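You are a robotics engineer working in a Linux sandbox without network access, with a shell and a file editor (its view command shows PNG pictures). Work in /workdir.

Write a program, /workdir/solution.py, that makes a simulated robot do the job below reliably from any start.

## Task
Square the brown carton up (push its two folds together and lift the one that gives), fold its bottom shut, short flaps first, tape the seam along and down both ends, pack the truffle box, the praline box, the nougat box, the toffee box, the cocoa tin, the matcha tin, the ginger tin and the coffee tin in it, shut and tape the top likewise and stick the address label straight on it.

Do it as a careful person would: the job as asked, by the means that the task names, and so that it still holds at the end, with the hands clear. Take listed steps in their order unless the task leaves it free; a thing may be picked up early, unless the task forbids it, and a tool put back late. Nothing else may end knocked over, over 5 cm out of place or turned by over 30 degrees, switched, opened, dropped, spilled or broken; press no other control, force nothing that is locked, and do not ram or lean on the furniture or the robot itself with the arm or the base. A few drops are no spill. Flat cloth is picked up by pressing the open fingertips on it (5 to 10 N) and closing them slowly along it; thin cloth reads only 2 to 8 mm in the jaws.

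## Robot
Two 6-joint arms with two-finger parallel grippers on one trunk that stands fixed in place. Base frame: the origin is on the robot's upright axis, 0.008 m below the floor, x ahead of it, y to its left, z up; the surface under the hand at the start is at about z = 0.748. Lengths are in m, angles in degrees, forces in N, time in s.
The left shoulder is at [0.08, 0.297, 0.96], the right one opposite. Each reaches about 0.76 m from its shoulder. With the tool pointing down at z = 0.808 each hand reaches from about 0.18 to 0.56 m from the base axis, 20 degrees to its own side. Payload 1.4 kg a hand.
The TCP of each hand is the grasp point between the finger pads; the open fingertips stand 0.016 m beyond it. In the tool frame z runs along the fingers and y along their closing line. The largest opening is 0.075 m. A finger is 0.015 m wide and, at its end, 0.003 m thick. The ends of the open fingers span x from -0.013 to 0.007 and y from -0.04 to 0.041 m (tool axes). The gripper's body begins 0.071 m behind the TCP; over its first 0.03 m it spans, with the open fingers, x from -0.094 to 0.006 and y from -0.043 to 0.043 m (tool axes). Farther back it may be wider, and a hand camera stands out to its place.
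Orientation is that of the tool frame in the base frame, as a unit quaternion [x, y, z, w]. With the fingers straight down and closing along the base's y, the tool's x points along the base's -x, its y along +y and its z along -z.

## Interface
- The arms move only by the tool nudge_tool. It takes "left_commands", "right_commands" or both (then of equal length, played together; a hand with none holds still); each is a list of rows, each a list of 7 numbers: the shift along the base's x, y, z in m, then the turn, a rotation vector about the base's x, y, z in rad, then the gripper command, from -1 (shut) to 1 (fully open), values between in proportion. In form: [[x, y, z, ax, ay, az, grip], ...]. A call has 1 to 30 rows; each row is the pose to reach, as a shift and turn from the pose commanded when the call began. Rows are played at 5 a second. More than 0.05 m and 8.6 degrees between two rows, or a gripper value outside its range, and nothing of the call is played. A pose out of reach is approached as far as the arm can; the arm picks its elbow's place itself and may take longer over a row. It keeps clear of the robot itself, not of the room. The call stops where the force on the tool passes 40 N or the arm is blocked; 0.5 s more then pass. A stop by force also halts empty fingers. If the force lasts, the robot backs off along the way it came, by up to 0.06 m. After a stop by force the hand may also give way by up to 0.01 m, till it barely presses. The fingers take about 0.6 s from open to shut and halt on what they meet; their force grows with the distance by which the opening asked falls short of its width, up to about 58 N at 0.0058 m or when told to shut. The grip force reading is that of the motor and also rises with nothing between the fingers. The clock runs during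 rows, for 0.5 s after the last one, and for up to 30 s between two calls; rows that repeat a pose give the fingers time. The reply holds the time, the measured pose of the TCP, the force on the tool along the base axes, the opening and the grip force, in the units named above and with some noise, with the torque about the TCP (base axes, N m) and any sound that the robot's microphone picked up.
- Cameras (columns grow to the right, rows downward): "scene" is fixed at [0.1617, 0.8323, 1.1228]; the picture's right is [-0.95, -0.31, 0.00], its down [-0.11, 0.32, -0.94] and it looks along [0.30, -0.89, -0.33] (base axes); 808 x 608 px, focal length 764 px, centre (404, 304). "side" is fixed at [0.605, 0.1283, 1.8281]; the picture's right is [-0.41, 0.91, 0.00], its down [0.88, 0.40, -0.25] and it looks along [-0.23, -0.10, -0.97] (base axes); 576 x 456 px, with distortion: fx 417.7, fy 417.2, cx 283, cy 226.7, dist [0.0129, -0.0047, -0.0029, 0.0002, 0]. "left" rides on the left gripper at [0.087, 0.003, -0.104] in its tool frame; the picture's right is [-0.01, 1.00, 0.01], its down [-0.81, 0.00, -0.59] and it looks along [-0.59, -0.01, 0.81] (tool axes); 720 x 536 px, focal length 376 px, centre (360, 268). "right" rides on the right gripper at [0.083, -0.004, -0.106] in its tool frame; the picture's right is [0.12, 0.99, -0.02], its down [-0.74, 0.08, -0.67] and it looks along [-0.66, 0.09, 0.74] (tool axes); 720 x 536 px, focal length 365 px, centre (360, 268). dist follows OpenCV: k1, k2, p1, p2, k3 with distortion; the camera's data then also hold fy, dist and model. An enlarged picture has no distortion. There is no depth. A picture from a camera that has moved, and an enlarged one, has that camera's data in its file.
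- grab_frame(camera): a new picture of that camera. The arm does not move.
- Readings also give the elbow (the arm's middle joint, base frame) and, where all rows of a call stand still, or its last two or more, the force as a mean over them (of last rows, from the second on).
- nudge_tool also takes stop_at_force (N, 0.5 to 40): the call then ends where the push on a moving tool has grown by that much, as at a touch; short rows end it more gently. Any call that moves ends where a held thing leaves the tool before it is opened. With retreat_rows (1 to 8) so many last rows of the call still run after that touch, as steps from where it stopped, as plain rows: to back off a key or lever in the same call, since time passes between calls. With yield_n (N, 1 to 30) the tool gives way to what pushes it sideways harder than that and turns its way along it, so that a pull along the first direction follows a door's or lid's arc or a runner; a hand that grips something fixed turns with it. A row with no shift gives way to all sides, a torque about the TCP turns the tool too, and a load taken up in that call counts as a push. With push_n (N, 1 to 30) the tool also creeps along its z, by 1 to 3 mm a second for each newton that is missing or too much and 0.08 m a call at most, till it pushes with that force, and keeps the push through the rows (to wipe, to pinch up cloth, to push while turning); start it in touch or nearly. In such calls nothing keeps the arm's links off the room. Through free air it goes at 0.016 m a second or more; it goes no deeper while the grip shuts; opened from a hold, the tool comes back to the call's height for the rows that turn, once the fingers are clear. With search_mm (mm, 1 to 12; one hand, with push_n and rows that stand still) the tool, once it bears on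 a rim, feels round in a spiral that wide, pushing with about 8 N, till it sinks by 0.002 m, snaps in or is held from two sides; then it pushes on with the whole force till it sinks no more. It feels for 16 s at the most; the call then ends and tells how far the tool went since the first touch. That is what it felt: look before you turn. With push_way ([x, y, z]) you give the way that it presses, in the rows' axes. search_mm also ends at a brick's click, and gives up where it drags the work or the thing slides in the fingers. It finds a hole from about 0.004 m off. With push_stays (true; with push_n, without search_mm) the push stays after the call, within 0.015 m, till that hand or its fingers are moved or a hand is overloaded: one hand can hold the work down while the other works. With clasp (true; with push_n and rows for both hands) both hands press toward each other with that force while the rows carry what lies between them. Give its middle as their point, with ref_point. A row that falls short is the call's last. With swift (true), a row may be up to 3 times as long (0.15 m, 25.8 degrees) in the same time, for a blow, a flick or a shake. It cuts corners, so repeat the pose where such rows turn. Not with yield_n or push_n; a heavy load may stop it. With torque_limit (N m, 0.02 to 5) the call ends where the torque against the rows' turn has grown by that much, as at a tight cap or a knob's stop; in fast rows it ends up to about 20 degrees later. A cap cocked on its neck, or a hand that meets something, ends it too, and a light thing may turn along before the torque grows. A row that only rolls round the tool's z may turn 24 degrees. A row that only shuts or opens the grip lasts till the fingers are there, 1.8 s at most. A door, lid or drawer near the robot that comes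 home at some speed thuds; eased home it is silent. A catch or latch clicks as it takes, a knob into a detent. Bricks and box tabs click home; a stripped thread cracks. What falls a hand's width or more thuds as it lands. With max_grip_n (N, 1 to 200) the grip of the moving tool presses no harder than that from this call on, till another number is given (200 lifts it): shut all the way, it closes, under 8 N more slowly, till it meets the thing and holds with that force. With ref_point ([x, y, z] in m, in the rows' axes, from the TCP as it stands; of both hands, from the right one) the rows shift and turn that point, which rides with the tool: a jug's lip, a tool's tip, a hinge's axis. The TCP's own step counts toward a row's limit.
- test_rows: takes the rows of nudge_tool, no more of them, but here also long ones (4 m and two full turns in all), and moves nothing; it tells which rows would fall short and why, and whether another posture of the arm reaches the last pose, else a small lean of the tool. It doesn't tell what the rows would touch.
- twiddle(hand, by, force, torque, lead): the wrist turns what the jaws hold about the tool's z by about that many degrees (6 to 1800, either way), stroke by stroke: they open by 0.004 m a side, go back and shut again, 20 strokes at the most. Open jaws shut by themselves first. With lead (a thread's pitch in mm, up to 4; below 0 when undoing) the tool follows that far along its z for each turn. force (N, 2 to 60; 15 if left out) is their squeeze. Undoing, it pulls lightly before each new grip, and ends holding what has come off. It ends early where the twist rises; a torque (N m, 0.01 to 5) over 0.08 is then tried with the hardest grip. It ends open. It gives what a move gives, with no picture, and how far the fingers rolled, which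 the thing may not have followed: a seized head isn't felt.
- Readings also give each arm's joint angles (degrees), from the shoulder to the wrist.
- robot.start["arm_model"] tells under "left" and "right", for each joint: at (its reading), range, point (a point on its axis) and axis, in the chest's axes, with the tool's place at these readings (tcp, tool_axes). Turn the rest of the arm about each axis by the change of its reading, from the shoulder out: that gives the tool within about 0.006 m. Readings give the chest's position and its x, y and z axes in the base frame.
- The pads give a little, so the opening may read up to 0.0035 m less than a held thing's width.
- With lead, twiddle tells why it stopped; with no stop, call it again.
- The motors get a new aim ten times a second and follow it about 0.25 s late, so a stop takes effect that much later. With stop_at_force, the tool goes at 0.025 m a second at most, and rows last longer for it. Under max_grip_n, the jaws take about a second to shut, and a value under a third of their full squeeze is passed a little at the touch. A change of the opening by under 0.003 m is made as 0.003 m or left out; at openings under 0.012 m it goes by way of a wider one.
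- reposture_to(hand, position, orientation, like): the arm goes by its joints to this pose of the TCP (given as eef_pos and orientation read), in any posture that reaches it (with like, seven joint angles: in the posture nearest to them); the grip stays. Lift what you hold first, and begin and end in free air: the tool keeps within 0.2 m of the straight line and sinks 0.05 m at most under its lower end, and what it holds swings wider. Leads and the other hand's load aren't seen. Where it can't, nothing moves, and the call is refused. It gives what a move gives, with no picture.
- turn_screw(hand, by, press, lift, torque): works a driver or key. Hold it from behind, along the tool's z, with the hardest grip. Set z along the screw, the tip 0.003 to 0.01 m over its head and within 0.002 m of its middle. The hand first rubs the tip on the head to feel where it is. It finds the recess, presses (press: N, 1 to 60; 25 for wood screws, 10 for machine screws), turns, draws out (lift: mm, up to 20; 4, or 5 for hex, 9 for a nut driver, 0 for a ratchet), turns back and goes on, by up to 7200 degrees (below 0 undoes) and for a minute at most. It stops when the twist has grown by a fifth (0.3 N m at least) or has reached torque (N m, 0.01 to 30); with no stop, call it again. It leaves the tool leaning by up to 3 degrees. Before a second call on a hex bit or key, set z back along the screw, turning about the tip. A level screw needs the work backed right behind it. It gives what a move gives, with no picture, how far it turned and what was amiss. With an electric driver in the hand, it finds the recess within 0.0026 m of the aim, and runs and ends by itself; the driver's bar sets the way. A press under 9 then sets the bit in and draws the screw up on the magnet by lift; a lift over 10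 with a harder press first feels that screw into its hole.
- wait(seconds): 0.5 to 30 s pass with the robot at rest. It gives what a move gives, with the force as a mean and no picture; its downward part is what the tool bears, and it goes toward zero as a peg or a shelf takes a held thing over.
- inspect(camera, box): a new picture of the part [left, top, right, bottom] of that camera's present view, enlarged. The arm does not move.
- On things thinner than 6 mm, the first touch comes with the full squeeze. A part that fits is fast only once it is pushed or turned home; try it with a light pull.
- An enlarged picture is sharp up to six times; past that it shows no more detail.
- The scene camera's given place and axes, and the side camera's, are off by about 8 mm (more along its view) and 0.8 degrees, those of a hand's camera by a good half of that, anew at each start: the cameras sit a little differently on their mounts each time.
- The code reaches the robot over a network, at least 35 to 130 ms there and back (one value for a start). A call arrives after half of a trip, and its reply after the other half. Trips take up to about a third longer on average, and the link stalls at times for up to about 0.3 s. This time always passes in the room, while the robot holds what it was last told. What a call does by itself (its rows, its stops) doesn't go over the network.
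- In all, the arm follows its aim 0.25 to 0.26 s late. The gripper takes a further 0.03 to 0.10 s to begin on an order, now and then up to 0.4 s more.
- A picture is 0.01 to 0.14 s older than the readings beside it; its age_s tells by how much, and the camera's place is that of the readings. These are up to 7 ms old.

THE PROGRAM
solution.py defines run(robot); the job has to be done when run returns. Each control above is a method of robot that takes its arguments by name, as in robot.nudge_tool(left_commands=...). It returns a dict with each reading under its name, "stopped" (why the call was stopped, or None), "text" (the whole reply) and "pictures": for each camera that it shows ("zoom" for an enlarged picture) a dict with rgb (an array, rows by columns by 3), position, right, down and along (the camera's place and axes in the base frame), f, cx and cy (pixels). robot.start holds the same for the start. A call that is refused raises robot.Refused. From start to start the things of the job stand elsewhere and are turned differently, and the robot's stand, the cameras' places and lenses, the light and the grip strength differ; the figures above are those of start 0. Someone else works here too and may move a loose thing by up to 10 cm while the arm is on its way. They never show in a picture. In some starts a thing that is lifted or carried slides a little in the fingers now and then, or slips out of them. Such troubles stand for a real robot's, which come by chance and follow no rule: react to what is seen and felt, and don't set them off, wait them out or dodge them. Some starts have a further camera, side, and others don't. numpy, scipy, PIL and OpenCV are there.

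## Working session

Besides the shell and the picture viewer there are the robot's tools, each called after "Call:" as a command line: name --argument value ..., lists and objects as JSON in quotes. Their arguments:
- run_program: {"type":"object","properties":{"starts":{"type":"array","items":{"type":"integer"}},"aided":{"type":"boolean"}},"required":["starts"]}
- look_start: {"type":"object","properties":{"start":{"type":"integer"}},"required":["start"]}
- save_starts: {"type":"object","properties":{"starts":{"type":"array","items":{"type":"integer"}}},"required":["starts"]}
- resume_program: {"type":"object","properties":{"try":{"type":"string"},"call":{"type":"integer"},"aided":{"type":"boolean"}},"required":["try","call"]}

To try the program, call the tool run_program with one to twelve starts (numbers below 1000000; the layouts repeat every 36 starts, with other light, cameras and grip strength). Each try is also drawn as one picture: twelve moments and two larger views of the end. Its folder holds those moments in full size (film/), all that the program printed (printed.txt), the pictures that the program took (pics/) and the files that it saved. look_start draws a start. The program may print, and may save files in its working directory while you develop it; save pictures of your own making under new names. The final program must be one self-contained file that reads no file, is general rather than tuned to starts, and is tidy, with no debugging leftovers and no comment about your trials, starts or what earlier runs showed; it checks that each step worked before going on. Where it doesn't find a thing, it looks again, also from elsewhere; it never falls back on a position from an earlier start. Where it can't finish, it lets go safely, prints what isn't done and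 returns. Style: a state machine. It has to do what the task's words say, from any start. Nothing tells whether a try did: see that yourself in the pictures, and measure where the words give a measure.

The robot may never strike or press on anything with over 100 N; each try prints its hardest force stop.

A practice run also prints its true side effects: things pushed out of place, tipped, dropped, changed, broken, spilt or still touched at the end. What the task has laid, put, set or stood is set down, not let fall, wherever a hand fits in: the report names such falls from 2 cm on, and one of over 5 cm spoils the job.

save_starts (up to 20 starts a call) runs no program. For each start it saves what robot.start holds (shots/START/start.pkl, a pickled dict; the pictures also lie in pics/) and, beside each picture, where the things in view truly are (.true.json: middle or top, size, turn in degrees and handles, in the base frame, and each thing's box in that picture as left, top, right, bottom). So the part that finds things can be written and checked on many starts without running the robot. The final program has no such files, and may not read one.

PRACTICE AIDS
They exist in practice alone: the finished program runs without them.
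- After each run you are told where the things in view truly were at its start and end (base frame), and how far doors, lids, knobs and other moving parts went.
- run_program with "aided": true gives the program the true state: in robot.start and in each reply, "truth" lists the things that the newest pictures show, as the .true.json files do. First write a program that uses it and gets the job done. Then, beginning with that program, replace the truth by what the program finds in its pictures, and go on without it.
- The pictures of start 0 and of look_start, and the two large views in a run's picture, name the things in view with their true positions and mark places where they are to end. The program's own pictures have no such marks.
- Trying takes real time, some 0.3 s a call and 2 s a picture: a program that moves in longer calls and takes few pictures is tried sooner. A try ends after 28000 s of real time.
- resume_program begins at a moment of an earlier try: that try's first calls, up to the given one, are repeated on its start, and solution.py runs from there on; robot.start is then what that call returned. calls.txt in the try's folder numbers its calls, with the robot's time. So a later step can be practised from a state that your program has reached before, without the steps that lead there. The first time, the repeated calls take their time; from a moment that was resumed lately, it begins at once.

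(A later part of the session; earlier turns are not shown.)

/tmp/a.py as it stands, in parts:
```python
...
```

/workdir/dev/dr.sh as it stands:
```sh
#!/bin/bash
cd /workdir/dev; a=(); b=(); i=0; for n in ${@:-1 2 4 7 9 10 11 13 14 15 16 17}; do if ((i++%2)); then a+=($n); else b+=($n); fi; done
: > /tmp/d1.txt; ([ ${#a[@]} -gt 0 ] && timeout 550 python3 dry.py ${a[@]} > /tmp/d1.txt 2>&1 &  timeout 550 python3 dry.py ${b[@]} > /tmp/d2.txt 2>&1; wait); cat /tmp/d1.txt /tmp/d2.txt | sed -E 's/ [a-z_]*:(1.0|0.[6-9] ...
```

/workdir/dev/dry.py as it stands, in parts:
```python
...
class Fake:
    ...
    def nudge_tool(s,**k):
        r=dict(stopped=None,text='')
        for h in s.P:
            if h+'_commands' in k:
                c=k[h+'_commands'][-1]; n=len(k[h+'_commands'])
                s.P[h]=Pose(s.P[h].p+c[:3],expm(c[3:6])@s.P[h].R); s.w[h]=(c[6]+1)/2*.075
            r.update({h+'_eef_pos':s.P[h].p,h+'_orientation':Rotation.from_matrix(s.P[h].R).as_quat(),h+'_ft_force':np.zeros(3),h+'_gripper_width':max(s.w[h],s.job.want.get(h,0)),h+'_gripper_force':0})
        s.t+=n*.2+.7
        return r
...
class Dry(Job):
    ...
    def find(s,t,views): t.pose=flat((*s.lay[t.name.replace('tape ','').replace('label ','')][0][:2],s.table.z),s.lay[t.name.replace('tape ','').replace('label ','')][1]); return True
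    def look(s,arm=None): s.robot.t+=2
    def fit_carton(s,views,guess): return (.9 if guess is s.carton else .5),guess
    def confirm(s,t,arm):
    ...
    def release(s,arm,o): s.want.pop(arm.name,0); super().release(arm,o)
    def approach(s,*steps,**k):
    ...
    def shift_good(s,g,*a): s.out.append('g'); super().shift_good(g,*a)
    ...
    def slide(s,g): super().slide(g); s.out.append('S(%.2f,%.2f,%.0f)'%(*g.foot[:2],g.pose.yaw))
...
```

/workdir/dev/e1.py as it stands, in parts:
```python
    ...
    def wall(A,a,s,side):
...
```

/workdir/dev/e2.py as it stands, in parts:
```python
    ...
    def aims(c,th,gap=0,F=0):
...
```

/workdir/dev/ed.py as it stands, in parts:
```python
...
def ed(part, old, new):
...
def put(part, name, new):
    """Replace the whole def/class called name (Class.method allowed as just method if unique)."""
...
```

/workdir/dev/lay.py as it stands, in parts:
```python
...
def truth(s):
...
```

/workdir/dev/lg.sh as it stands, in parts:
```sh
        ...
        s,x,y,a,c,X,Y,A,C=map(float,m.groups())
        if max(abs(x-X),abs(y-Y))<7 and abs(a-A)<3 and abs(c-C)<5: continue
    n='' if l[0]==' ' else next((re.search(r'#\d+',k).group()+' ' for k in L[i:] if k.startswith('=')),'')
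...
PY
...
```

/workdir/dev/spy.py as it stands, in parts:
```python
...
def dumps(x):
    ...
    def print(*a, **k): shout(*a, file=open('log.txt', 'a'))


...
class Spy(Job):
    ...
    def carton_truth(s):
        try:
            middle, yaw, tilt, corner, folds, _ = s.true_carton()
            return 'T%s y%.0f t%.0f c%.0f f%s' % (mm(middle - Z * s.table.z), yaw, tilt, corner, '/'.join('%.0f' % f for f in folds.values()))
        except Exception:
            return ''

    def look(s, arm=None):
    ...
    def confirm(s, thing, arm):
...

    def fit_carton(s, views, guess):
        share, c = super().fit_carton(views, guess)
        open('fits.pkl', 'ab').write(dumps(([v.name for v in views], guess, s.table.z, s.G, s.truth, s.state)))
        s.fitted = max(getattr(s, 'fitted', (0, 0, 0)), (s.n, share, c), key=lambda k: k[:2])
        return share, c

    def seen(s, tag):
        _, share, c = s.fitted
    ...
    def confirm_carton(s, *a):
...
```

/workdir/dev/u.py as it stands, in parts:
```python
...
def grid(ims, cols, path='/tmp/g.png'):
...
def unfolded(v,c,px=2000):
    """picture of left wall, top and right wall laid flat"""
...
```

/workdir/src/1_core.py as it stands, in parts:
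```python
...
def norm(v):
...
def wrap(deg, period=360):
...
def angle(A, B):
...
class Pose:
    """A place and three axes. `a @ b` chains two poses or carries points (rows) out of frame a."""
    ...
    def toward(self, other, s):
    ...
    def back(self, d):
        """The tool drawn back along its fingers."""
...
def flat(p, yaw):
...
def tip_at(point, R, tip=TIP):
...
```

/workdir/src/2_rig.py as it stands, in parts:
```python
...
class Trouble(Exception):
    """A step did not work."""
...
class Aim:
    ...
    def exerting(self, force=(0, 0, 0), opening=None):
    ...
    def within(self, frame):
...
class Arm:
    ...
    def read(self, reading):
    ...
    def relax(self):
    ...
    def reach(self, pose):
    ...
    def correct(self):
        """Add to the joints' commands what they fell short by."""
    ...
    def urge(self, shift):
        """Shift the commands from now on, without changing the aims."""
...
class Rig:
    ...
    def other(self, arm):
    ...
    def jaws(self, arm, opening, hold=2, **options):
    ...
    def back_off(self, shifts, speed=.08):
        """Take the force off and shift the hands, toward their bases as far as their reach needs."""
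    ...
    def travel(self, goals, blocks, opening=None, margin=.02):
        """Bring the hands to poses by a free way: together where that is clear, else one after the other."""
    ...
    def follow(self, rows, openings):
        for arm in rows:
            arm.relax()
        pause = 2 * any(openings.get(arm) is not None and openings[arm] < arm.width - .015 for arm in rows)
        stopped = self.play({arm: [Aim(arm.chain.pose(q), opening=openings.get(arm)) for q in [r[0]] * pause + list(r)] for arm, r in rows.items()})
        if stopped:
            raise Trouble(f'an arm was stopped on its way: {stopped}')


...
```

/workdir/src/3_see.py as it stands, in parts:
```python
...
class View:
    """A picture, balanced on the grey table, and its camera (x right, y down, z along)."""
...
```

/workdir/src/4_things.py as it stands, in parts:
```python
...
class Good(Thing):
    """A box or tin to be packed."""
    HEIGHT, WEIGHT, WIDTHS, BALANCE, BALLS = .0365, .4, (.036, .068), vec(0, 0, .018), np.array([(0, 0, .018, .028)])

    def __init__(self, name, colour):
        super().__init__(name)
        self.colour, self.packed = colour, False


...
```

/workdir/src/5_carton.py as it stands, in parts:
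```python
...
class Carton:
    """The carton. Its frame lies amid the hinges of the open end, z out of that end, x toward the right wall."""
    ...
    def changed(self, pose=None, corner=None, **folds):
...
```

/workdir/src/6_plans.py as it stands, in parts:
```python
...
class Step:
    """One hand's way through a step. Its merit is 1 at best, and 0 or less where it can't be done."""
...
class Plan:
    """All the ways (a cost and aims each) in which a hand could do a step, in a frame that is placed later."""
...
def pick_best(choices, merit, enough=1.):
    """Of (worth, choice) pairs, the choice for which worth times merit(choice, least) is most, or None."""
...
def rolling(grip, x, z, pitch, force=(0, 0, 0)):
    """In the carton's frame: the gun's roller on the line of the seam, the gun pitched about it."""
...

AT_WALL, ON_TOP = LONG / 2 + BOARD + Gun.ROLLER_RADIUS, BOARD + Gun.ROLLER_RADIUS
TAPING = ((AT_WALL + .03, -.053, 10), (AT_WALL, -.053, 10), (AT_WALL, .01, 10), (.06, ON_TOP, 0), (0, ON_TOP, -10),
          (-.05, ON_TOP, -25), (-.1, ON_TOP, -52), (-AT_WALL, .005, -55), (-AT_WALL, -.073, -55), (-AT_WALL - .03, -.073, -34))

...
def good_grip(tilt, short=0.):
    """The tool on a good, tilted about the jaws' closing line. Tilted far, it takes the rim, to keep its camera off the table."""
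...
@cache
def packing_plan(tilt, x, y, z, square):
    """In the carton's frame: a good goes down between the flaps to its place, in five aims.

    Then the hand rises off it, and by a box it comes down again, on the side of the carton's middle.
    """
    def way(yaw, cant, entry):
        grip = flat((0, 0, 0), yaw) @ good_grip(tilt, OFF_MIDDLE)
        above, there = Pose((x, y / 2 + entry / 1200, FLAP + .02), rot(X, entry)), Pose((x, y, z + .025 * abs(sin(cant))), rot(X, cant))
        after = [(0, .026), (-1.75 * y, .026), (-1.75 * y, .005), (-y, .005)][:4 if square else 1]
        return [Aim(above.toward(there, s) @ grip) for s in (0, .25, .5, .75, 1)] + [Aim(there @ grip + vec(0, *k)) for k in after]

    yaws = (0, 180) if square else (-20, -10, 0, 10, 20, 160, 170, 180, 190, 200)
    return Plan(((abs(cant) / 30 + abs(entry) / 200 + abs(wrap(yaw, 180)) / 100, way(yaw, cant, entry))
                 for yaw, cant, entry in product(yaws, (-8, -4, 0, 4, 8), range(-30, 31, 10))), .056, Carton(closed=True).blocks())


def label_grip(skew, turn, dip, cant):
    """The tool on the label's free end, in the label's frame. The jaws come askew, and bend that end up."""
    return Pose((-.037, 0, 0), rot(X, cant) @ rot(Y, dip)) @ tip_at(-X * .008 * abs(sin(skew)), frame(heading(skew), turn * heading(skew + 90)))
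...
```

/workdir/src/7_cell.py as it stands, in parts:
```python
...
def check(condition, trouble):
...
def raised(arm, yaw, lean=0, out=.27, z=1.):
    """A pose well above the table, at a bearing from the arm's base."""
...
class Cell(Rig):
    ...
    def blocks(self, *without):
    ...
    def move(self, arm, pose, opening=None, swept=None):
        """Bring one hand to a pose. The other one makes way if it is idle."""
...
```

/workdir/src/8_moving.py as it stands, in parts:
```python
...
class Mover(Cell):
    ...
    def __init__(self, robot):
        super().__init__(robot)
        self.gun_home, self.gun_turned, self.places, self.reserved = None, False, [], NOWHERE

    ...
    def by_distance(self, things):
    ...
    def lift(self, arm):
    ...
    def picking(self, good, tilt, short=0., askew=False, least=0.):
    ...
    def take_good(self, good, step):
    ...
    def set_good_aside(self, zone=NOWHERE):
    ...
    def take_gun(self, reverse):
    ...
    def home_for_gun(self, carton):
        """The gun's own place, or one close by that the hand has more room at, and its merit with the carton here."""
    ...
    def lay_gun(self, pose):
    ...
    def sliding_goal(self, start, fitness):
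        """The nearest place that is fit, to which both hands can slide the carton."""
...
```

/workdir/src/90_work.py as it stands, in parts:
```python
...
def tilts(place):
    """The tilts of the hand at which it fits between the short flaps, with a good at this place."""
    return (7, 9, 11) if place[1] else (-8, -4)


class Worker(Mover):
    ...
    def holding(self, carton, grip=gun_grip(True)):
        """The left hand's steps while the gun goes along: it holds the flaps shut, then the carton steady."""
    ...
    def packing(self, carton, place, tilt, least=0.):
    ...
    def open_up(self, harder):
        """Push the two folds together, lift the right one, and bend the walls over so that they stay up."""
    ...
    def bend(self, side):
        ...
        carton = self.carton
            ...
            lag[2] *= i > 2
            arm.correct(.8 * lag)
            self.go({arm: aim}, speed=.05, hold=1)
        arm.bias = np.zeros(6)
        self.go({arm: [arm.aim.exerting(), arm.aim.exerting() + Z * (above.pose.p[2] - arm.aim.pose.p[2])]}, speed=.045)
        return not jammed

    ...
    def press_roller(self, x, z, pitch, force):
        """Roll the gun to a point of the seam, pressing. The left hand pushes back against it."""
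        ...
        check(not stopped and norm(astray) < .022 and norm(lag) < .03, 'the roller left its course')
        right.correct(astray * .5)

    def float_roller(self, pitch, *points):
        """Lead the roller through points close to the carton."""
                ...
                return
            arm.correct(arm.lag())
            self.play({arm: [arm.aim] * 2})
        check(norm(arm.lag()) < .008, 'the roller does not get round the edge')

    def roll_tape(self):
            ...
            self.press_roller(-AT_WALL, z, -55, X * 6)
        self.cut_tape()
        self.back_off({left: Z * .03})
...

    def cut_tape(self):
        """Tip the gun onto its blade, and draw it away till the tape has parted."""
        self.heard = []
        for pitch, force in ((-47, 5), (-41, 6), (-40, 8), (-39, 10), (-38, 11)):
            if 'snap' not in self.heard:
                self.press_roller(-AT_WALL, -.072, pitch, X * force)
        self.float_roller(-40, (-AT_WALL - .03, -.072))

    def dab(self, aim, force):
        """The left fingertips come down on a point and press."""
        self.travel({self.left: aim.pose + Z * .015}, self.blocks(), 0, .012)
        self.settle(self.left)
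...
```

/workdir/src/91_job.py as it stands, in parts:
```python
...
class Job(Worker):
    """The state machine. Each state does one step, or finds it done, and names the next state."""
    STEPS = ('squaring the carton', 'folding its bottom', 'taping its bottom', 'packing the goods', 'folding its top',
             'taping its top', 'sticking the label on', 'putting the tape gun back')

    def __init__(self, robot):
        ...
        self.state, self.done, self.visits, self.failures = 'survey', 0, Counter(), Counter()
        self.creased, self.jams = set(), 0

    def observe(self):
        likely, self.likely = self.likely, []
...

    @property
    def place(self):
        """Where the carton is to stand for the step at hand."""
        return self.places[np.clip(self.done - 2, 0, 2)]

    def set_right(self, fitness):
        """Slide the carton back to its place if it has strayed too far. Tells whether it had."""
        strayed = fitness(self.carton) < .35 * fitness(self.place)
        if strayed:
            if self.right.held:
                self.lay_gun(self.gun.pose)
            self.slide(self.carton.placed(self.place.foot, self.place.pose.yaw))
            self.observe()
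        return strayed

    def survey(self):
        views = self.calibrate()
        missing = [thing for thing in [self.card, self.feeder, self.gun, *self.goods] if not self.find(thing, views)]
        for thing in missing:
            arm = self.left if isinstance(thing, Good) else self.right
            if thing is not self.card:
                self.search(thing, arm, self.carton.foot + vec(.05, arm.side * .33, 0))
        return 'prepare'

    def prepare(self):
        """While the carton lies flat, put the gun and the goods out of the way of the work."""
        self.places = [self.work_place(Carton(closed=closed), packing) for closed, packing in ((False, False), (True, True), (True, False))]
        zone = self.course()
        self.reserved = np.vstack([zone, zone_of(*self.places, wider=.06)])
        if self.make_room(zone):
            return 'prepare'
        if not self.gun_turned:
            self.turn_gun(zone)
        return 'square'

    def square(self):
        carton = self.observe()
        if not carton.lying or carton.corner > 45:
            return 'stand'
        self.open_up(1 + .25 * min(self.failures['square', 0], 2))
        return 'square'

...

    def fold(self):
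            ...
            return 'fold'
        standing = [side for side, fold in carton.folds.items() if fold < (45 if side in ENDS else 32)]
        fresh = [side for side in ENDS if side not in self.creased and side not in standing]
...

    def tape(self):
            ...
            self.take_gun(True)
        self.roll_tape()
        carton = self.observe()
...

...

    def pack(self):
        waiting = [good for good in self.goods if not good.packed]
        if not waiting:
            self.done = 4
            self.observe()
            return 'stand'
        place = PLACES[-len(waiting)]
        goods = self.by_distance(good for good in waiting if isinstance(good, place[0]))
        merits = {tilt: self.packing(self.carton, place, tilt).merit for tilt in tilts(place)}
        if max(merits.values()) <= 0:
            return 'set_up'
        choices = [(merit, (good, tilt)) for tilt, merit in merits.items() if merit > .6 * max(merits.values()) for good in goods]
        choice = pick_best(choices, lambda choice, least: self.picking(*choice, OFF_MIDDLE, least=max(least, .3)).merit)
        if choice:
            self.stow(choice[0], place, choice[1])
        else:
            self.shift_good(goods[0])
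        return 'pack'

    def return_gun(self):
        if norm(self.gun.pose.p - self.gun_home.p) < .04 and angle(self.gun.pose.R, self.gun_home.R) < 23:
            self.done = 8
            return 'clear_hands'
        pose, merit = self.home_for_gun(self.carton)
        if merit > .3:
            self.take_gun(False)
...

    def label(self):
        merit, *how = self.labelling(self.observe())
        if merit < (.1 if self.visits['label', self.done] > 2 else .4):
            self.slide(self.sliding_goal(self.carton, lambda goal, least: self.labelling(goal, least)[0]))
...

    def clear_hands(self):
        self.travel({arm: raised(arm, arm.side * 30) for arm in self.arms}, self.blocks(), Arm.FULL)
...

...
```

```bash
cd /workdir/dev; ./q <<'EOF'
from ed import *
ed(90,"            arm.correct(.8 * lag)\n","            arm.urge(.8 * lag)\n")
ed(90,"        arm.bias = np.zeros(6)\n","        arm.relax()\n")
ed(90,"        right.correct(astray * .5)\n","        right.urge(astray * .5)\n")
ed(90,"            arm.correct(arm.lag())\n","            arm.urge(arm.lag())\n")
ed(90,"return (7, 9, 11) if place[1] else (-8, -4)","return (11, 13) if place[1] else (-8, -4)")
ed(6,"(-AT_WALL, -.073, -55), (-AT_WALL - .03, -.073, -34))","(-AT_WALL, -.06, -55), (-AT_WALL - .03, -.06, -34))")
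put(6,'packing_plan','''
@cache
def packing_plan(tilt, x, y, z, square):
    """In the carton's frame: a good goes down between the flaps to its place, in five aims.

    Then the hand rises off it. By a box it comes down again on the side of the carton's middle, and pushes it to the wall.
    """
    def way(yaw, cant, entry):
        grip, out = flat((0, 0, 0), yaw) @ good_grip(tilt, OFF_MIDDLE), np.sign(y)
        path = [(y / 2 + entry / 1200, FLAP + .02 - z, entry), (y, 0, cant + 200 * y * square)]
        path = [*np.linspace(*path, 5), (y, .034, path[1][2])]
        path += [(out * far, high, cant + 200 * out * far) for far, high in ((-.018, .034), (-.018, .004), (.036, .004)) if square]
        return [Aim(tip_at(vec(x, across, z + high) + grip @ TIP, rot(X, lean) @ grip.R)) for across, high, lean in path]

    yaws = (0, 180) if square else (-20, -10, 0, 10, 20, 160, 170, 180, 190, 200)
    return Plan(((abs(cant) / 30 + abs(entry) / 200 + abs(wrap(yaw, 180)) / 100, way(yaw, cant, entry)) for yaw, cant, entry in product(
        yaws, (-4, 0, 4) if square else (-8, -4, 0, 4, 8), range(-30, 31, 10))), .056, Carton(closed=True).blocks())
''')
EOF
./q <<'EOF'
from u import *
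for place in PLACES:
    for tilt in tilts(place):
        p=packing_plan(tilt,*place[1:],place[0] is Box); print(place[1:3],tilt,len(p.kept),'%.2f'%(p.room.max() if len(p.kept) else -1),end='; ')
    print()
EOF
```

```text
(-0.033, 0.02) 11 14 0.58; (-0.033, 0.02) 13 14 0.34; 
(-0.033, -0.02) 11 14 0.58; (-0.033, -0.02) 13 14 0.34; 
(0.033, 0.02) 11 14 0.58; (0.033, 0.02) 13 14 0.34; 
(0.033, -0.02) 11 14 0.58; (0.033, -0.02) 13 14 0.34; 
(-0.033, 0) 11 245 0.58; (-0.033, 0) 13 175 0.47; 
(0.033, 0) 11 245 0.58; (0.033, 0) 13 175 0.47; 
(0, 0.039) -8 56 0.50; (0, 0.039) -4 56 0.43; 
(0, -0.039) -8 56 0.50; (0, -0.039) -4 56 0.43; 
```

```bash
cd /workdir/dev; ./q <<'EOF'
from ed import *
put(90,'stow','''
    def enter(self, place, tilt, opening=None):
        """Bring the left hand over a place in the carton. Returns its aims, for the carton as it is seen from there."""
        step = self.packing(self.carton, place, tilt)
        check(step.merit > 0, 'the hand does not get into the carton')
        self.approach(step, opening=opening)
        thought, self.carton = self.carton, self.confirm_carton(.025)
        return [aim.within(self.carton.pose @ thought.pose.inv()) for aim in step.aims]

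    def thread(self, aims):
        """Lead the left hand through aims one by one, making up for what it strays sideways."""
        for aim in aims:
            self.go({self.left: aim}, speed=.07, hold=1)
            self.left.urge(self.left.lag() * (.6, .6, 0))

    def stow(self, good, place, tilt):
        """Put a good in its place in the carton."""
        arm = self.left
        self.take_good(good, self.picking(good, tilt, OFF_MIDDLE))
        self.lift(arm)
        aims = self.enter(place, tilt)
        check(arm.width > good.WIDTHS[0], f'the {good.name} slipped from the jaws')
        self.thread(aims[:4] + [aims[4] + Z * .02])
        if arm.lag()[2] < -.01:
            self.blocked[place] += 1
            if self.blocked[place] < 3:
                self.thread(aims[3::-1])
                raise Trouble(f'something lies where the {good.name} is to go')
        else:
            self.go({arm: aims[4] + Z * (.004 + arm.lag()[2])}, speed=.04, hold=1)
        self.release(arm, arm.width + .009)
        good.packed = True
        self.thread(aims[5:6])
        self.shove(aims)

    def shove(self, aims):
        """Push a box that the hand is over against the long wall, and leave the carton."""
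        if aims[6:]:
            self.jaws(self.left, 0)
            self.thread(aims[6:8])
            self.go({self.left: aims[8]}, speed=.04, hold=1)
            self.left.relax()
            self.go({self.left: aims[8].toward(aims[7], .5)}, speed=.06)
        self.thread(aims[3::-1])
''')
ed(8,"self.gun_home, self.gun_turned, self.places, self.reserved = None, False, [], NOWHERE","self.gun_home, self.gun_turned, self.places, self.reserved, self.blocked = None, False, [], NOWHERE, Counter()")
ed(4,".0365, .4, (.036, .068)",".0365, .4, (.03, .068)")
put(90,'roll_tape','''
    def shut_flaps(self, step):
        """The left hand comes down astride the gap between the long flaps and holds them shut."""
        carton, arm = self.carton, self.left
        gap = carton.pose.R[:, 1] * FLAP / 2 * (sin(carton.folds['front']) - sin(carton.folds['back']))
        aims = [aim + gap * share for aim, share in zip(step.aims, (1, 1, .5, 0, 0, 0))]
        self.approach(Step(1, arm, aims, step.hand), opening=Arm.FULL)
        self.confirm_carton()
        self.go({arm: aims[1:]}, speed=.04, hold=2)
        check(arm.lag()[2] > -.012, 'the long flaps do not shut')
        self.carton, self.likely = carton.changed(**SHUT), [carton]
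        shut = self.confirm_carton(.02)
        check(min(shut.folds[side] for side in SIDES) > 75, 'a long flap is not held down')
        self.carton = shut.changed(**SHUT)

    def roll_tape(self):
        """With the gun in the right hand: hold the long flaps shut and tape up one end, along the seam and down the other."""
        carton, (left, right), wide, high = self.carton, self.arms, AT_WALL + .005, ON_TOP + .004
        hold, steady = self.holding(carton, right.grip)
        check(min(hold.merit, steady.merit) > 0, 'the left hand cannot hold the flaps down')
        self.move(right, rolling(right.grip, *TAPING[0]).within(carton.pose).pose)
        check(right.width > Gun.WIDTHS[0], 'the tape gun slipped from the jaws')
        right.busy, self.heard = True, []
        self.shut_flaps(hold)
        self.float_roller(10, (wide, -TAB))
        for z in (-TAB, -.042, -.025, -.008):
            self.press_roller(AT_WALL, z, 10, -X * 5.5)
        check('rip' in self.heard, 'the tape does not run')
        self.float_roller(10, (wide, -.008), (wide, .01), (.122, high), (.104, high))
        for point in ((.104, ON_TOP, 10), TAPING[3]):
            self.press_roller(*point, -Z * 6)
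        self.back_off({left: Z * .03})
        self.dab(steady.aims[0].within(self.carton.pose @ carton.pose.inv()), 18)
        for point in (*TAPING[4:6], (-.08, ON_TOP, -42), TAPING[6]):
            self.press_roller(*point, -Z * 6)
        self.float_roller(-55, (-.1, high), (-.122, high), (-wide, .012))
        self.float_roller(-55, (-wide, -.01))
        for z in (-.01, -.026, -.042, -TAB):
            self.press_roller(-AT_WALL, z, -55, X * 6)
        self.cut_tape()
        self.back_off({left: Z * .03})
        self.move(left, raised(left, 45))
        self.back_off({right: Z * .08})
        right.busy = False
''')
put(90,'cut_tape','''
    def cut_tape(self):
        """Tip the gun onto its blade till the tape has parted, and draw it away."""
        (left, right), self.heard = self.arms, []
        for pitch, force in ((-47, 5), (-41, 6), (-40, 8), (-39, 10), (-38, 11)):
            if 'snap' not in self.heard:
                self.press_roller(-AT_WALL, -TAB, pitch, X * force)
        right.relax()
        self.go({right: rolling(right.grip, -AT_WALL - .03, -TAB, -40).within(self.carton.pose),
                 left: left.aim.exerting(Z * left.aim.force[2])}, speed=.04, hold=1)
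''')
ed(6,"AT_WALL, ON_TOP = LONG / 2 + BOARD + Gun.ROLLER_RADIUS, BOARD + Gun.ROLLER_RADIUS","AT_WALL, ON_TOP, TAB = LONG / 2 + BOARD + Gun.ROLLER_RADIUS, BOARD + Gun.ROLLER_RADIUS, .058")
ed(91,"self.open_up(1 + .25 * min(self.failures['square', 0], 2))","self.open_up(1.25 + .15 * min(self.failures[self.stage], 2))")
ed(91,"(45 if side in ENDS else 32)","(45 if side in ENDS else 36)")
ed(91,"self.visits['label', self.done] > 2","self.visits[self.stage] > 2")
ed(91,"""             'taping its top', 'sticking the label on', 'putting the tape gun back')
""","""             'taping its top', 'sticking the label on')
    WAY_OUT = {'give_up': 'clear_hands', 'return_gun': 'clear_hands', 'clear_hands': None}
""")
ed(91,"""        self.creased, self.jams = set(), 0

    def observe""","""        self.resume, self.given_up, self.creased, self.jams = None, False, set(), 0

    @property
    def stage(self):
        """What visits and failures are counted by."""
        return self.state, self.done, sum(good.packed for good in self.goods)

    def observe""")
put(91,'pack','''
    def pack(self):
        waiting = [good for good in self.goods if not good.packed]
        if not waiting:
            self.observe()
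            self.done = 4
            return 'stand'
        place = PLACES[-len(waiting)]
        goods = self.by_distance(good for good in waiting if isinstance(good, place[0]))
        merits = {tilt: self.packing(self.carton, place, tilt).merit for tilt in tilts(place)}
        if max(merits.values()) <= 0:
            return 'set_up'
        for beside in PLACES[:-len(waiting)] if self.blocked[place] else ():
            if beside[:2] == (Box, place[1]):
                aims = self.enter(beside, max(merits, key=merits.get), 0)
                self.thread(aims[:4])
                self.shove(aims)
        choices = [(merit, (good, tilt)) for tilt, merit in merits.items() if merit > .6 * max(merits.values()) for good in goods]
        choice = pick_best(choices, lambda choice, least: self.picking(*choice, OFF_MIDDLE, least=max(least, .3)).merit)
        if choice:
            self.stow(choice[0], place, choice[1])
        else:
            self.shift_good(goods[0])
        return 'pack'
''')
s=open('/workdir/src/91_job.py').read()
a=s.index("    def return_gun(self):"); b=s.index("    def label(self):"); c=s.index("    def clear_hands(self):")
s=s[:a]+s[b:c]+'''    @property
    def gun_is_back(self):
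        home = self.gun_home
        return not home or not self.right.held and norm(self.gun.pose.p - home.p) < .04 and angle(self.gun.pose.R, home.R) < 23

    def return_gun(self):
        if self.gun_is_back:
            return 'clear_hands'
        pose, merit = self.home_for_gun(self.carton)
        if merit > .3:
            if not self.right.held:
                self.take_gun(False)
            self.lay_gun(pose)
            self.confirm(self.gun, self.right)
        else:
            self.slide(self.sliding_goal(self.observe(), lambda goal, _: self.home_for_gun(goal)[1] * 1.5))
            self.observe()
        return 'return_gun'

    def clear_hands(self):
        self.travel({arm: raised(arm, arm.side * 30) for arm in self.arms if not arm.held}, self.blocks(), Arm.FULL)
        return None

    def draw_back(self):
        """After a trouble: take all force off, let go of what is not carried, and raise the hands."""
        for arm in self.arms:
            arm.relax()
            arm.aim, arm.busy = Aim(arm.pose), False
            if arm.held and arm.width < arm.held.WIDTHS[0]:
                arm.held = None
        self.go({arm: arm.aim.exerting(opening=None if arm.held else min(arm.width + .02, Arm.FULL)) for arm in self.arms}, hold=2)
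        for arm in self.arms:
            start, rise = arm.aim.pose, max(TABLE_ABOUT + .22 - arm.aim.pose.p[2], 0)
            way = list(takewhile(lambda pose: arm.reach(pose) > 0, (start.back(.02) + Z * z for z in np.linspace(0, rise, 9))))
            if way and rise:
                self.go({arm: way}, speed=.07)
        return 'take_stock' if self.table and not self.given_up else self.resume

    def take_stock(self):
        if self.left.held:
            self.set_good_aside()
        self.observe()
        return self.resume

    def give_up(self):
        """Put down whatever the hands hold."""
        if self.left.held:
            self.set_good_aside()
        if self.right.held is self.gun:
            self.lay_gun(self.gun.pose)
        return 'return_gun' if self.table else None

    def step(self):
        """Do one state. One that fails is taken up again; one that keeps failing leads to the way out."""
        state, stage = self.state, self.stage
        self.visits[stage] += 1
        try:
            check(self.visits[stage] < 30, 'there is no headway')
            self.state = getattr(self, state)()
        except (Trouble, ValueError, ArithmeticError, cv2.error) as trouble:
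            print(f'{state}: {trouble}')
            self.failures[stage] += 1
            if state not in ('draw_back', 'take_stock'):
                self.resume = state
            if self.failures[stage] > 5:
                self.resume, self.given_up = self.resume and self.WAY_OUT.get(self.resume, 'give_up'), True
            self.state = self.resume if state == 'draw_back' else 'draw_back'

    def run(self):
        while self.state:
            self.step()
        left = self.STEPS[self.done:] + ('putting the tape gun back',) * (not self.gun_is_back)
        print('Not done: ' + ', '.join(left) + '.' if left else 'The carton is packed, taped and labelled.')


def run(robot):
    Job(robot).run()
'''
open('/workdir/src/91_job.py','w').write(s)
put('spy.py','fit_carton','''
    def fit_carton(s, views, guess):
        r = super().fit_carton(views, guess)
        open('fits.pkl', 'ab').write(dumps(([v.name for v in views], guess, s.table.z, s.G, s.truth, s.state)))
        s.fitted = max(getattr(s, 'fitted', (0, 0, 0)), (s.n, *r[:2]), key=lambda k: k[:2])
        return r
''')
ed('spy.py',"""for f in folds.values()))
        except""","""for f in folds.values())) + '?' * (s.n - min(s.truth[k]['n'] for k in ('brown carton', 'brown carton back wall', 'brown carton left wall')) > 3)
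        except""")
ed('dry.py',"return (.9 if guess is s.carton else .5),guess","return (1.3 if guess is s.carton else .5),guess,{v:Pose() for v in views}")
ed('dry.py',"def look(s,arm=None): s.robot.t+=2","def look(s,arm=None):\n        s.robot.t+=2; v=View.__new__(View); v.doubt=0; v.given=Pose(); return v")
ed('dry.py',"r=dict(stopped=None,text='')","r=dict(stopped=None,text='heard: rip')")
EOF
sed -i "s/if max(abs(x-X),abs(y-Y))<7 and abs(a-A)<3 and abs(c-C)<5: continue/if s>1.1 and (l.endswith('?') or max(abs(x-X),abs(y-Y))<7 and abs(a-A)<3 and abs(c-C)<5): continue/" lg.sh; ./dr.sh
```

```text
Traceback (most recent call last):
  File "/workdir/dev/dry.py", line 56, in <module>
    for n in map(int,sys.argv[1:]) if sys.argv[1:] else LAY: dry(n,LAY[n])
                                                             ~~~^^^^^^^^^^
  File "/workdir/dev/dry.py", line 46, in dry
    j.state=getattr(j,j.state)(); k+=1
            ~~~~~~~~~~~~~~~~~~^^
  File "/workdir/src/91_job.py", line 55, in square
    carton = self.observe()
  File "/workdir/src/91_job.py", line 17, in observe
    return self.see_carton(*likely)
           ~~~~~~~~~~~~~~~^^^^^^^^^
  File "/workdir/src/7_cell.py", line 166, in see_carton
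    scene.doubt = scene.doubt * (1 + len(arms))
                  ^^^^^^^^^^^
AttributeError: 'NoneType' object has no attribute 'doubt'
Traceback (most recent call last):
  File "/workdir/dev/dry.py", line 56, in <module>
    for n in map(int,sys.argv[1:]) if sys.argv[1:] else LAY: dry(n,LAY[n])
                                                             ~~~^^^^^^^^^^
  File "/workdir/dev/dry.py", line 46, in dry
    j.state=getattr(j,j.state)(); k+=1
            ~~~~~~~~~~~~~~~~~~^^
  File "/workdir/src/91_job.py", line 55, in square
    carton = self.observe()
  File "/workdir/src/91_job.py", line 17, in observe
    return self.see_carton(*likely)
           ~~~~~~~~~~~~~~~^^^^^^^^^
  File "/workdir/src/7_cell.py", line 166, in see_carton
    scene.doubt = scene.doubt * (1 + len(arms))
                  ^^^^^^^^^^^
AttributeError: 'NoneType' object has no attribute 'doubt'  File "<stdin>", line 115
    def observe""","""        self.resume, self.given_up, self.creased, self.jams = None, False, set(), 0
                   ^^^^^^^^^^^^^^^^^^^^^^^^^^^^^^^^^^^^^^^^^^^^^^^^^^^^^^^^^^^^^^^^^^^^^^^^^^^^^^^^^^^^^^
SyntaxError: invalid syntax. Perhaps you forgot a comma?
```

```bash
cd /workdir/dev; cat > q <<'EOF'
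#!/bin/bash
cd /workdir/dev; cat > /tmp/last_q.py; PYTHONPATH=/workdir/dev python3 /tmp/last_q.py
EOF
ls -t /tmp/bash_jobs.*/ | head -3; for d in $(ls -td /tmp/bash_jobs.*/* | head -3); do ls $d; done
```

```text
23d6d64c2bf0
pid
stderr
stdout
waiter
```

```bash
cd /workdir/dev; ./q <<'EOF'
from ed import *
put(90,'stow','''
    def enter(self, place, tilt, opening=None):
        """Bring the left hand over a place in the carton. Returns its aims, for the carton as it is seen from there."""
        step = self.packing(self.carton, place, tilt)
        check(step.merit > 0, 'the hand does not get into the carton')
        self.approach(step, opening=opening)
        thought, self.carton = self.carton, self.confirm_carton(.025)
        return [aim.within(self.carton.pose @ thought.pose.inv()) for aim in step.aims]

    def thread(self, aims):
        """Lead the left hand through aims one by one, making up for what it strays sideways."""
        for aim in aims:
            self.go({self.left: aim}, speed=.07, hold=1)
            self.left.urge(self.left.lag() * (.6, .6, 0))

    def stow(self, good, place, tilt):
        """Put a good in its place in the carton."""
        arm = self.left
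        self.take_good(good, self.picking(good, tilt, OFF_MIDDLE))
        self.lift(arm)
        aims = self.enter(place, tilt)
        check(arm.width > good.WIDTHS[0], f'the {good.name} slipped from the jaws')
        self.thread(aims[:4] + [aims[4] + Z * .02])
        if arm.lag()[2] < -.01:
            self.blocked[place] += 1
            if self.blocked[place] < 3:
                self.thread(aims[3::-1])
                raise Trouble(f'something lies where the {good.name} is to go')
        else:
            self.go({arm: aims[4] + Z * (.004 + arm.lag()[2])}, speed=.04, hold=1)
        self.release(arm, arm.width + .009)
        good.packed = True
        self.thread(aims[5:6])
        self.shove(aims)

    def shove(self, aims):
        """Push a box that the hand is over against the long wall, and leave the carton."""
        if aims[6:]:
            self.jaws(self.left, 0)
            self.thread(aims[6:8])
            self.go({self.left: aims[8]}, speed=.04, hold=1)
            self.left.relax()
            self.go({self.left: aims[8].toward(aims[7], .5)}, speed=.06)
        self.thread(aims[3::-1])
''')
ed(8,"self.gun_home, self.gun_turned, self.places, self.reserved = None, False, [], NOWHERE","self.gun_home, self.gun_turned, self.places, self.reserved, self.blocked = None, False, [], NOWHERE, Counter()")
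ed(4,".0365, .4, (.036, .068)",".0365, .4, (.03, .068)")
put(90,'roll_tape','''
    def shut_flaps(self, step):
        """The left hand comes down astride the gap between the long flaps and holds them shut."""
        carton, arm = self.carton, self.left
        gap = carton.pose.R[:, 1] * FLAP / 2 * (sin(carton.folds['front']) - sin(carton.folds['back']))
        aims = [aim + gap * share for aim, share in zip(step.aims, (1, 1, .5, 0, 0, 0))]
        self.approach(Step(1, arm, aims, step.hand), opening=Arm.FULL)
        self.confirm_carton()
        self.go({arm: aims[1:]}, speed=.04, hold=2)
        check(arm.lag()[2] > -.012, 'the long flaps do not shut')
        self.carton, self.likely = carton.changed(**SHUT), [carton]
        shut = self.confirm_carton(.02)
        check(min(shut.folds[side] for side in SIDES) > 75, 'a long flap is not held down')
        self.carton = shut.changed(**SHUT)

    def roll_tape(self):
        """With the gun in the right hand: hold the long flaps shut and tape up one end, along the seam and down the other."""
        carton, (left, right), wide, high = self.carton, self.arms, AT_WALL + .005, ON_TOP + .004
        hold, steady = self.holding(carton, right.grip)
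        check(min(hold.merit, steady.merit) > 0, 'the left hand cannot hold the flaps down')
        self.move(right, rolling(right.grip, *TAPING[0]).within(carton.pose).pose)
        check(right.width > Gun.WIDTHS[0], 'the tape gun slipped from the jaws')
        right.busy, self.heard = True, []
        self.shut_flaps(hold)
        self.float_roller(10, (wide, -TAB))
        for z in (-TAB, -.042, -.025, -.008):
            self.press_roller(AT_WALL, z, 10, -X * 5.5)
        check('rip' in self.heard, 'the tape does not run')
        self.float_roller(10, (wide, -.008), (wide, .01), (.122, high), (.104, high))
        for point in ((.104, ON_TOP, 10), TAPING[3]):
            self.press_roller(*point, -Z * 6)
        self.back_off({left: Z * .03})
        self.dab(steady.aims[0].within(self.carton.pose @ carton.pose.inv()), 18)
        for point in (*TAPING[4:6], (-.08, ON_TOP, -42), TAPING[6]):
            self.press_roller(*point, -Z * 6)
        self.float_roller(-55, (-.1, high), (-.122, high), (-wide, .012))
        self.float_roller(-55, (-wide, -.01))
        for z in (-.01, -.026, -.042, -TAB):
            self.press_roller(-AT_WALL, z, -55, X * 6)
        self.cut_tape()
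        self.back_off({left: Z * .03})
        self.move(left, raised(left, 45))
        self.back_off({right: Z * .08})
        right.busy = False
''')
put(90,'cut_tape','''
    def cut_tape(self):
        """Tip the gun onto its blade till the tape has parted, and draw it away."""
        (left, right), self.heard = self.arms, []
        for pitch, force in ((-47, 5), (-41, 6), (-40, 8), (-39, 10), (-38, 11)):
            if 'snap' not in self.heard:
                self.press_roller(-AT_WALL, -TAB, pitch, X * force)
        right.relax()
        self.go({right: rolling(right.grip, -AT_WALL - .03, -TAB, -40).within(self.carton.pose),
                 left: left.aim.exerting(Z * left.aim.force[2])}, speed=.04, hold=1)
''')
ed(6,"AT_WALL, ON_TOP = LONG / 2 + BOARD + Gun.ROLLER_RADIUS, BOARD + Gun.ROLLER_RADIUS","AT_WALL, ON_TOP, TAB = LONG / 2 + BOARD + Gun.ROLLER_RADIUS, BOARD + Gun.ROLLER_RADIUS, .058")
ed(91,"self.open_up(1 + .25 * min(self.failures['square', 0], 2))","self.open_up(1.25 + .15 * min(self.failures[self.stage], 2))")
ed(91,"(45 if side in ENDS else 32)","(45 if side in ENDS else 36)")
ed(91,"self.visits['label', self.done] > 2","self.visits[self.stage] > 2")
ed(91,"""             'taping its top', 'sticking the label on', 'putting the tape gun back')
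""","""             'taping its top', 'sticking the label on')
    WAY_OUT = {'give_up': 'clear_hands', 'return_gun': 'clear_hands', 'clear_hands': None}
""")
ed(91,"""        self.creased, self.jams = set(), 0

    def observe""",'''        self.resume, self.given_up, self.creased, self.jams = None, False, set(), 0

    @property
    def stage(self):
        """What visits and failures are counted by."""
        return self.state, self.done, sum(good.packed for good in self.goods)

    def observe''')
put(91,'pack','''
    def pack(self):
        waiting = [good for good in self.goods if not good.packed]
        if not waiting:
            self.observe()
            self.done = 4
            return 'stand'
        place = PLACES[-len(waiting)]
        goods = self.by_distance(good for good in waiting if isinstance(good, place[0]))
        merits = {tilt: self.packing(self.carton, place, tilt).merit for tilt in tilts(place)}
        if max(merits.values()) <= 0:
            return 'set_up'
        for beside in PLACES[:-len(waiting)] if self.blocked[place] else ():
            if beside[:2] == (Box, place[1]):
                aims = self.enter(beside, max(merits, key=merits.get), 0)
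                self.thread(aims[:4])
                self.shove(aims)
        choices = [(merit, (good, tilt)) for tilt, merit in merits.items() if merit > .6 * max(merits.values()) for good in goods]
        choice = pick_best(choices, lambda choice, least: self.picking(*choice, OFF_MIDDLE, least=max(least, .3)).merit)
        if choice:
            self.stow(choice[0], place, choice[1])
        else:
            self.shift_good(goods[0])
        return 'pack'
''')
s=open('/workdir/src/91_job.py').read()
a=s.index("    def return_gun(self):"); b=s.index("    def label(self):"); c=s.index("    def clear_hands(self):")
s=s[:a]+s[b:c]+'''    @property
    def gun_is_back(self):
        home = self.gun_home
        return not home or not self.right.held and norm(self.gun.pose.p - home.p) < .04 and angle(self.gun.pose.R, home.R) < 23

    def return_gun(self):
        if self.gun_is_back:
            return 'clear_hands'
        pose, merit = self.home_for_gun(self.carton)
        if merit > .3:
            if not self.right.held:
                self.take_gun(False)
            self.lay_gun(pose)
            self.confirm(self.gun, self.right)
        else:
            self.slide(self.sliding_goal(self.observe(), lambda goal, _: self.home_for_gun(goal)[1] * 1.5))
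            self.observe()
        return 'return_gun'

    def clear_hands(self):
        self.travel({arm: raised(arm, arm.side * 30) for arm in self.arms if not arm.held}, self.blocks(), Arm.FULL)
        return None

    def draw_back(self):
        """After a trouble: take all force off, let go of what is not carried, and raise the hands."""
        for arm in self.arms:
            arm.relax()
            arm.aim, arm.busy = Aim(arm.pose), False
            if arm.held and arm.width < arm.held.WIDTHS[0]:
                arm.held = None
        self.go({arm: arm.aim.exerting(opening=None if arm.held else min(arm.width + .02, Arm.FULL)) for arm in self.arms}, hold=2)
        for arm in self.arms:
            start, rise = arm.aim.pose, max(TABLE_ABOUT + .22 - arm.aim.pose.p[2], 0)
            way = list(takewhile(lambda pose: arm.reach(pose) > 0, (start.back(.02) + Z * z for z in np.linspace(0, rise, 9))))
            if way and rise:
                self.go({arm: way}, speed=.07)
        return 'take_stock' if self.table and not self.given_up else self.resume

    def take_stock(self):
        if self.left.held:
            self.set_good_aside()
        self.observe()
        return self.resume

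    def give_up(self):
        """Put down whatever the hands hold."""
        if self.left.held:
            self.set_good_aside()
        if self.right.held is self.gun:
            self.lay_gun(self.gun.pose)
        return 'return_gun' if self.table else None

    def step(self):
        """Do one state. One that fails is taken up again; one that keeps failing leads to the way out."""
        state, stage = self.state, self.stage
        self.visits[stage] += 1
        try:
            check(self.visits[stage] < 30, 'there is no headway')
            self.state = getattr(self, state)()
        except (Trouble, ValueError, ArithmeticError, cv2.error) as trouble:
            print(f'{state}: {trouble}')
            self.failures[stage] += 1
            if state not in ('draw_back', 'take_stock'):
                self.resume = state
            if self.failures[stage] > 5:
                self.resume, self.given_up = self.resume and self.WAY_OUT.get(self.resume, 'give_up'), True
            self.state = self.resume if state == 'draw_back' else 'draw_back'

    def run(self):
        while self.state:
            self.step()
        left = self.STEPS[self.done:] + ('putting the tape gun back',) * (not self.gun_is_back)
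        print('Not done: ' + ', '.join(left) + '.' if left else 'The carton is packed, taped and labelled.')


def run(robot):
    Job(robot).run()
'''
open('/workdir/src/91_job.py','w').write(s)
put('spy.py','fit_carton','''
    def fit_carton(s, views, guess):
        r = super().fit_carton(views, guess)
        open('fits.pkl', 'ab').write(dumps(([v.name for v in views], guess, s.table.z, s.G, s.truth, s.state)))
        s.fitted = max(getattr(s, 'fitted', (0, 0, 0)), (s.n, *r[:2]), key=lambda k: k[:2])
        return r
''')
ed('spy.py',"""for f in folds.values()))
        except""","""for f in folds.values())) + '?' * (s.n - min(s.truth[k]['n'] for k in ('brown carton', 'brown carton back wall', 'brown carton left wall')) > 3)
        except""")
ed('dry.py',"return (.9 if guess is s.carton else .5),guess","return (1.3 if guess is s.carton else .5),guess,{v:Pose() for v in views}")
ed('dry.py',"def look(s,arm=None): s.robot.t+=2","def look(s,arm=None):\n        s.robot.t+=2; v=View.__new__(View); v.doubt=0; v.given=Pose(); return v")
ed('dry.py',"r=dict(stopped=None,text='')","r=dict(stopped=None,text='heard: rip')")
EOF
./dr.sh
```

```text
2 ok cpu 25 sim 1681 g g g GUN1(.29,-.58,20) square:.3 S(.46,.14,-98) C(.41,.15,-98) C(.45,-.13,-47) g g g g g gather:.4 S(.46,-.13,-77) C(.43,.03,-120) pack:.3 C(.48,-.13,-47) label:.4 S(.49,-.07,-47)
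7 ok cpu 19 sim 1579 g g GUN1(.34,-.71,20) C(.43,-.13,-47) g g g S(.43,-.13,-77) C(.40,.03,-120) set_up:.4 pack:.3 C(.48,-.13,-47)
10 ok cpu 21 sim 1638 g g g g GUN1(.44,-.65,20) square:.1 C(.43,-.13,-47) g g S(.43,-.13,-77) C(.42,.05,-120) set_up:.3 pack:.3 C(.48,-.13,-47) S(.49,-.10,-47)
13 ok cpu 17 sim 1582 g g GUN1(.43,-.65,20) prepare:.5/3s C(.48,-.13,-47) g g g g g gather:.3 S(.49,-.13,-77) C(.46,.05,-120) pack:.3 C(.48,-.13,-47)
15 ok cpu 17 sim 1584 g GUN1(.44,-.65,20) square:.4 C(.48,-.13,-47) g g g g g g gather:.0 S(.49,-.13,-77) C(.46,.05,-120) pack:.3 C(.48,-.13,-47)
17 ok cpu 17 sim 1557 g GUN1(.42,-.53,36) square:.3 C(.43,-.13,-47) g g S(.43,-.13,-77) C(.42,.05,-120) set_up:.3 pack:.3 C(.48,-.13,-47) S(.43,-.07,-47) return_gun:.5
1 ok cpu 23 sim 1576 g GUN1(.37,-.67,28) C(.45,-.13,-47) g g g g S(.46,-.13,-77) C(.43,.05,-120) pack:.3 C(.48,-.13,-47)
4 ok cpu 21 sim 1587 g g g GUN1(.25,-.60,4) S(.37,.14,-84) C(.32,.13,-84) C(.43,-.13,-47) stand:.5 g S(.43,-.13,-77) C(.42,.05,-120) set_up:.3 pack:.3 C(.48,-.13,-47) S(.46,-.10,-47)
9 ok cpu 24 sim 1646 g g g N GUN1(.32,-.70,20) C(.43,-.13,-47) S(.43,-.13,-77) C(.40,.02,-120) set_up:.5 g pack:.3 C(.48,-.13,-47) S(.46,-.16,-62) S(.46,-.16,-92)
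11 ok cpu 17 sim 1555 g g GUN1(.48,-.46,44) square:.4 C(.45,-.13,-47) g g g g gather:.4 S(.46,-.13,-77) C(.43,.05,-120) pack:.3 C(.48,-.13,-47)
14 ok cpu 16 sim 1590 g g g g g GUN1(.50,-.59,-108) S(.40,.02,-95) C(.35,.02,-95) C(.43,-.13,-47) g S(.43,-.13,-77) C(.42,.05,-120) set_up:.3 pack:.3 C(.48,-.13,-47) label:.5
16 ok cpu 15 sim 1552 g g GUN1(.44,-.59,28) square:.3 C(.43,-.13,-47) g g C(.40,.04,-107) set_up:.5 pack:.2 C(.48,-.13,-47) S(.46,-.04,-47) return_gun:.5
```

```bash
cd /workdir/dev; ./q <<'EOF'
from u import *
import re
ims=[]
for s in (0,2,7,15):
    for l in open(f'/workdir/runs/073_start{s}/log.txt'):
        m=re.match(r'= tape -> lay_gun_down #(\d+)',l)
        if m:
            j=state(f'073_{s}',int(m[1]))
            for v in j.views: ims.append(unfolded(v,j.carton,1500))
grid(ims,2)
EOF
```

```text
Traceback (most recent call last):
  File "/tmp/last_q.py", line 1, in <module>
    from u import *
  File "/workdir/dev/u.py", line 4, in <module>
    for f in sorted(glob.glob('/workdir/src/[0-9]*.py')): exec(compile(open(f).read(), f, 'exec'))
                                                          ~~~~^^^^^^^^^^^^^^^^^^^^^^^^^^^^^^^^^^^^
  File "/workdir/src/1_core.py", line 9, in <module>
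    import cv2
ModuleNotFoundError: No module named 'cv2'
```

View /tmp/g.png

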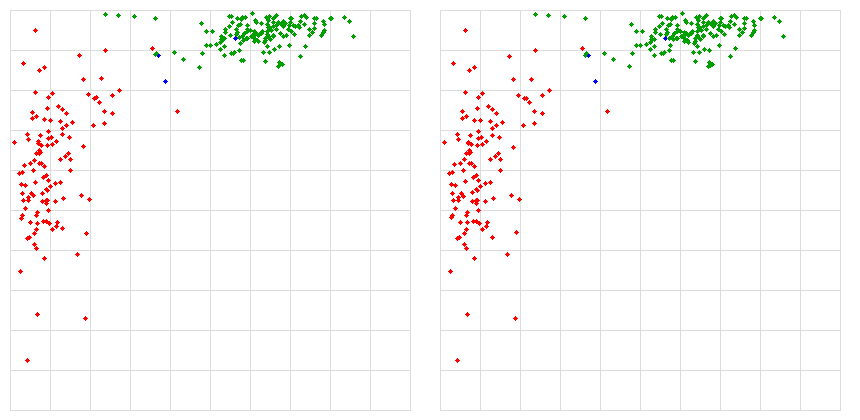

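```bash
cd /workdir/dev; sed -i 's/PYTHONPATH=\/workdir\/dev /PYTHONPATH=\/workdir\/dev:$PYTHONPATH /' q; cp /tmp/last_q.py /tmp/a.py; ./q < /tmp/a.py
```

```text
(no output)
```

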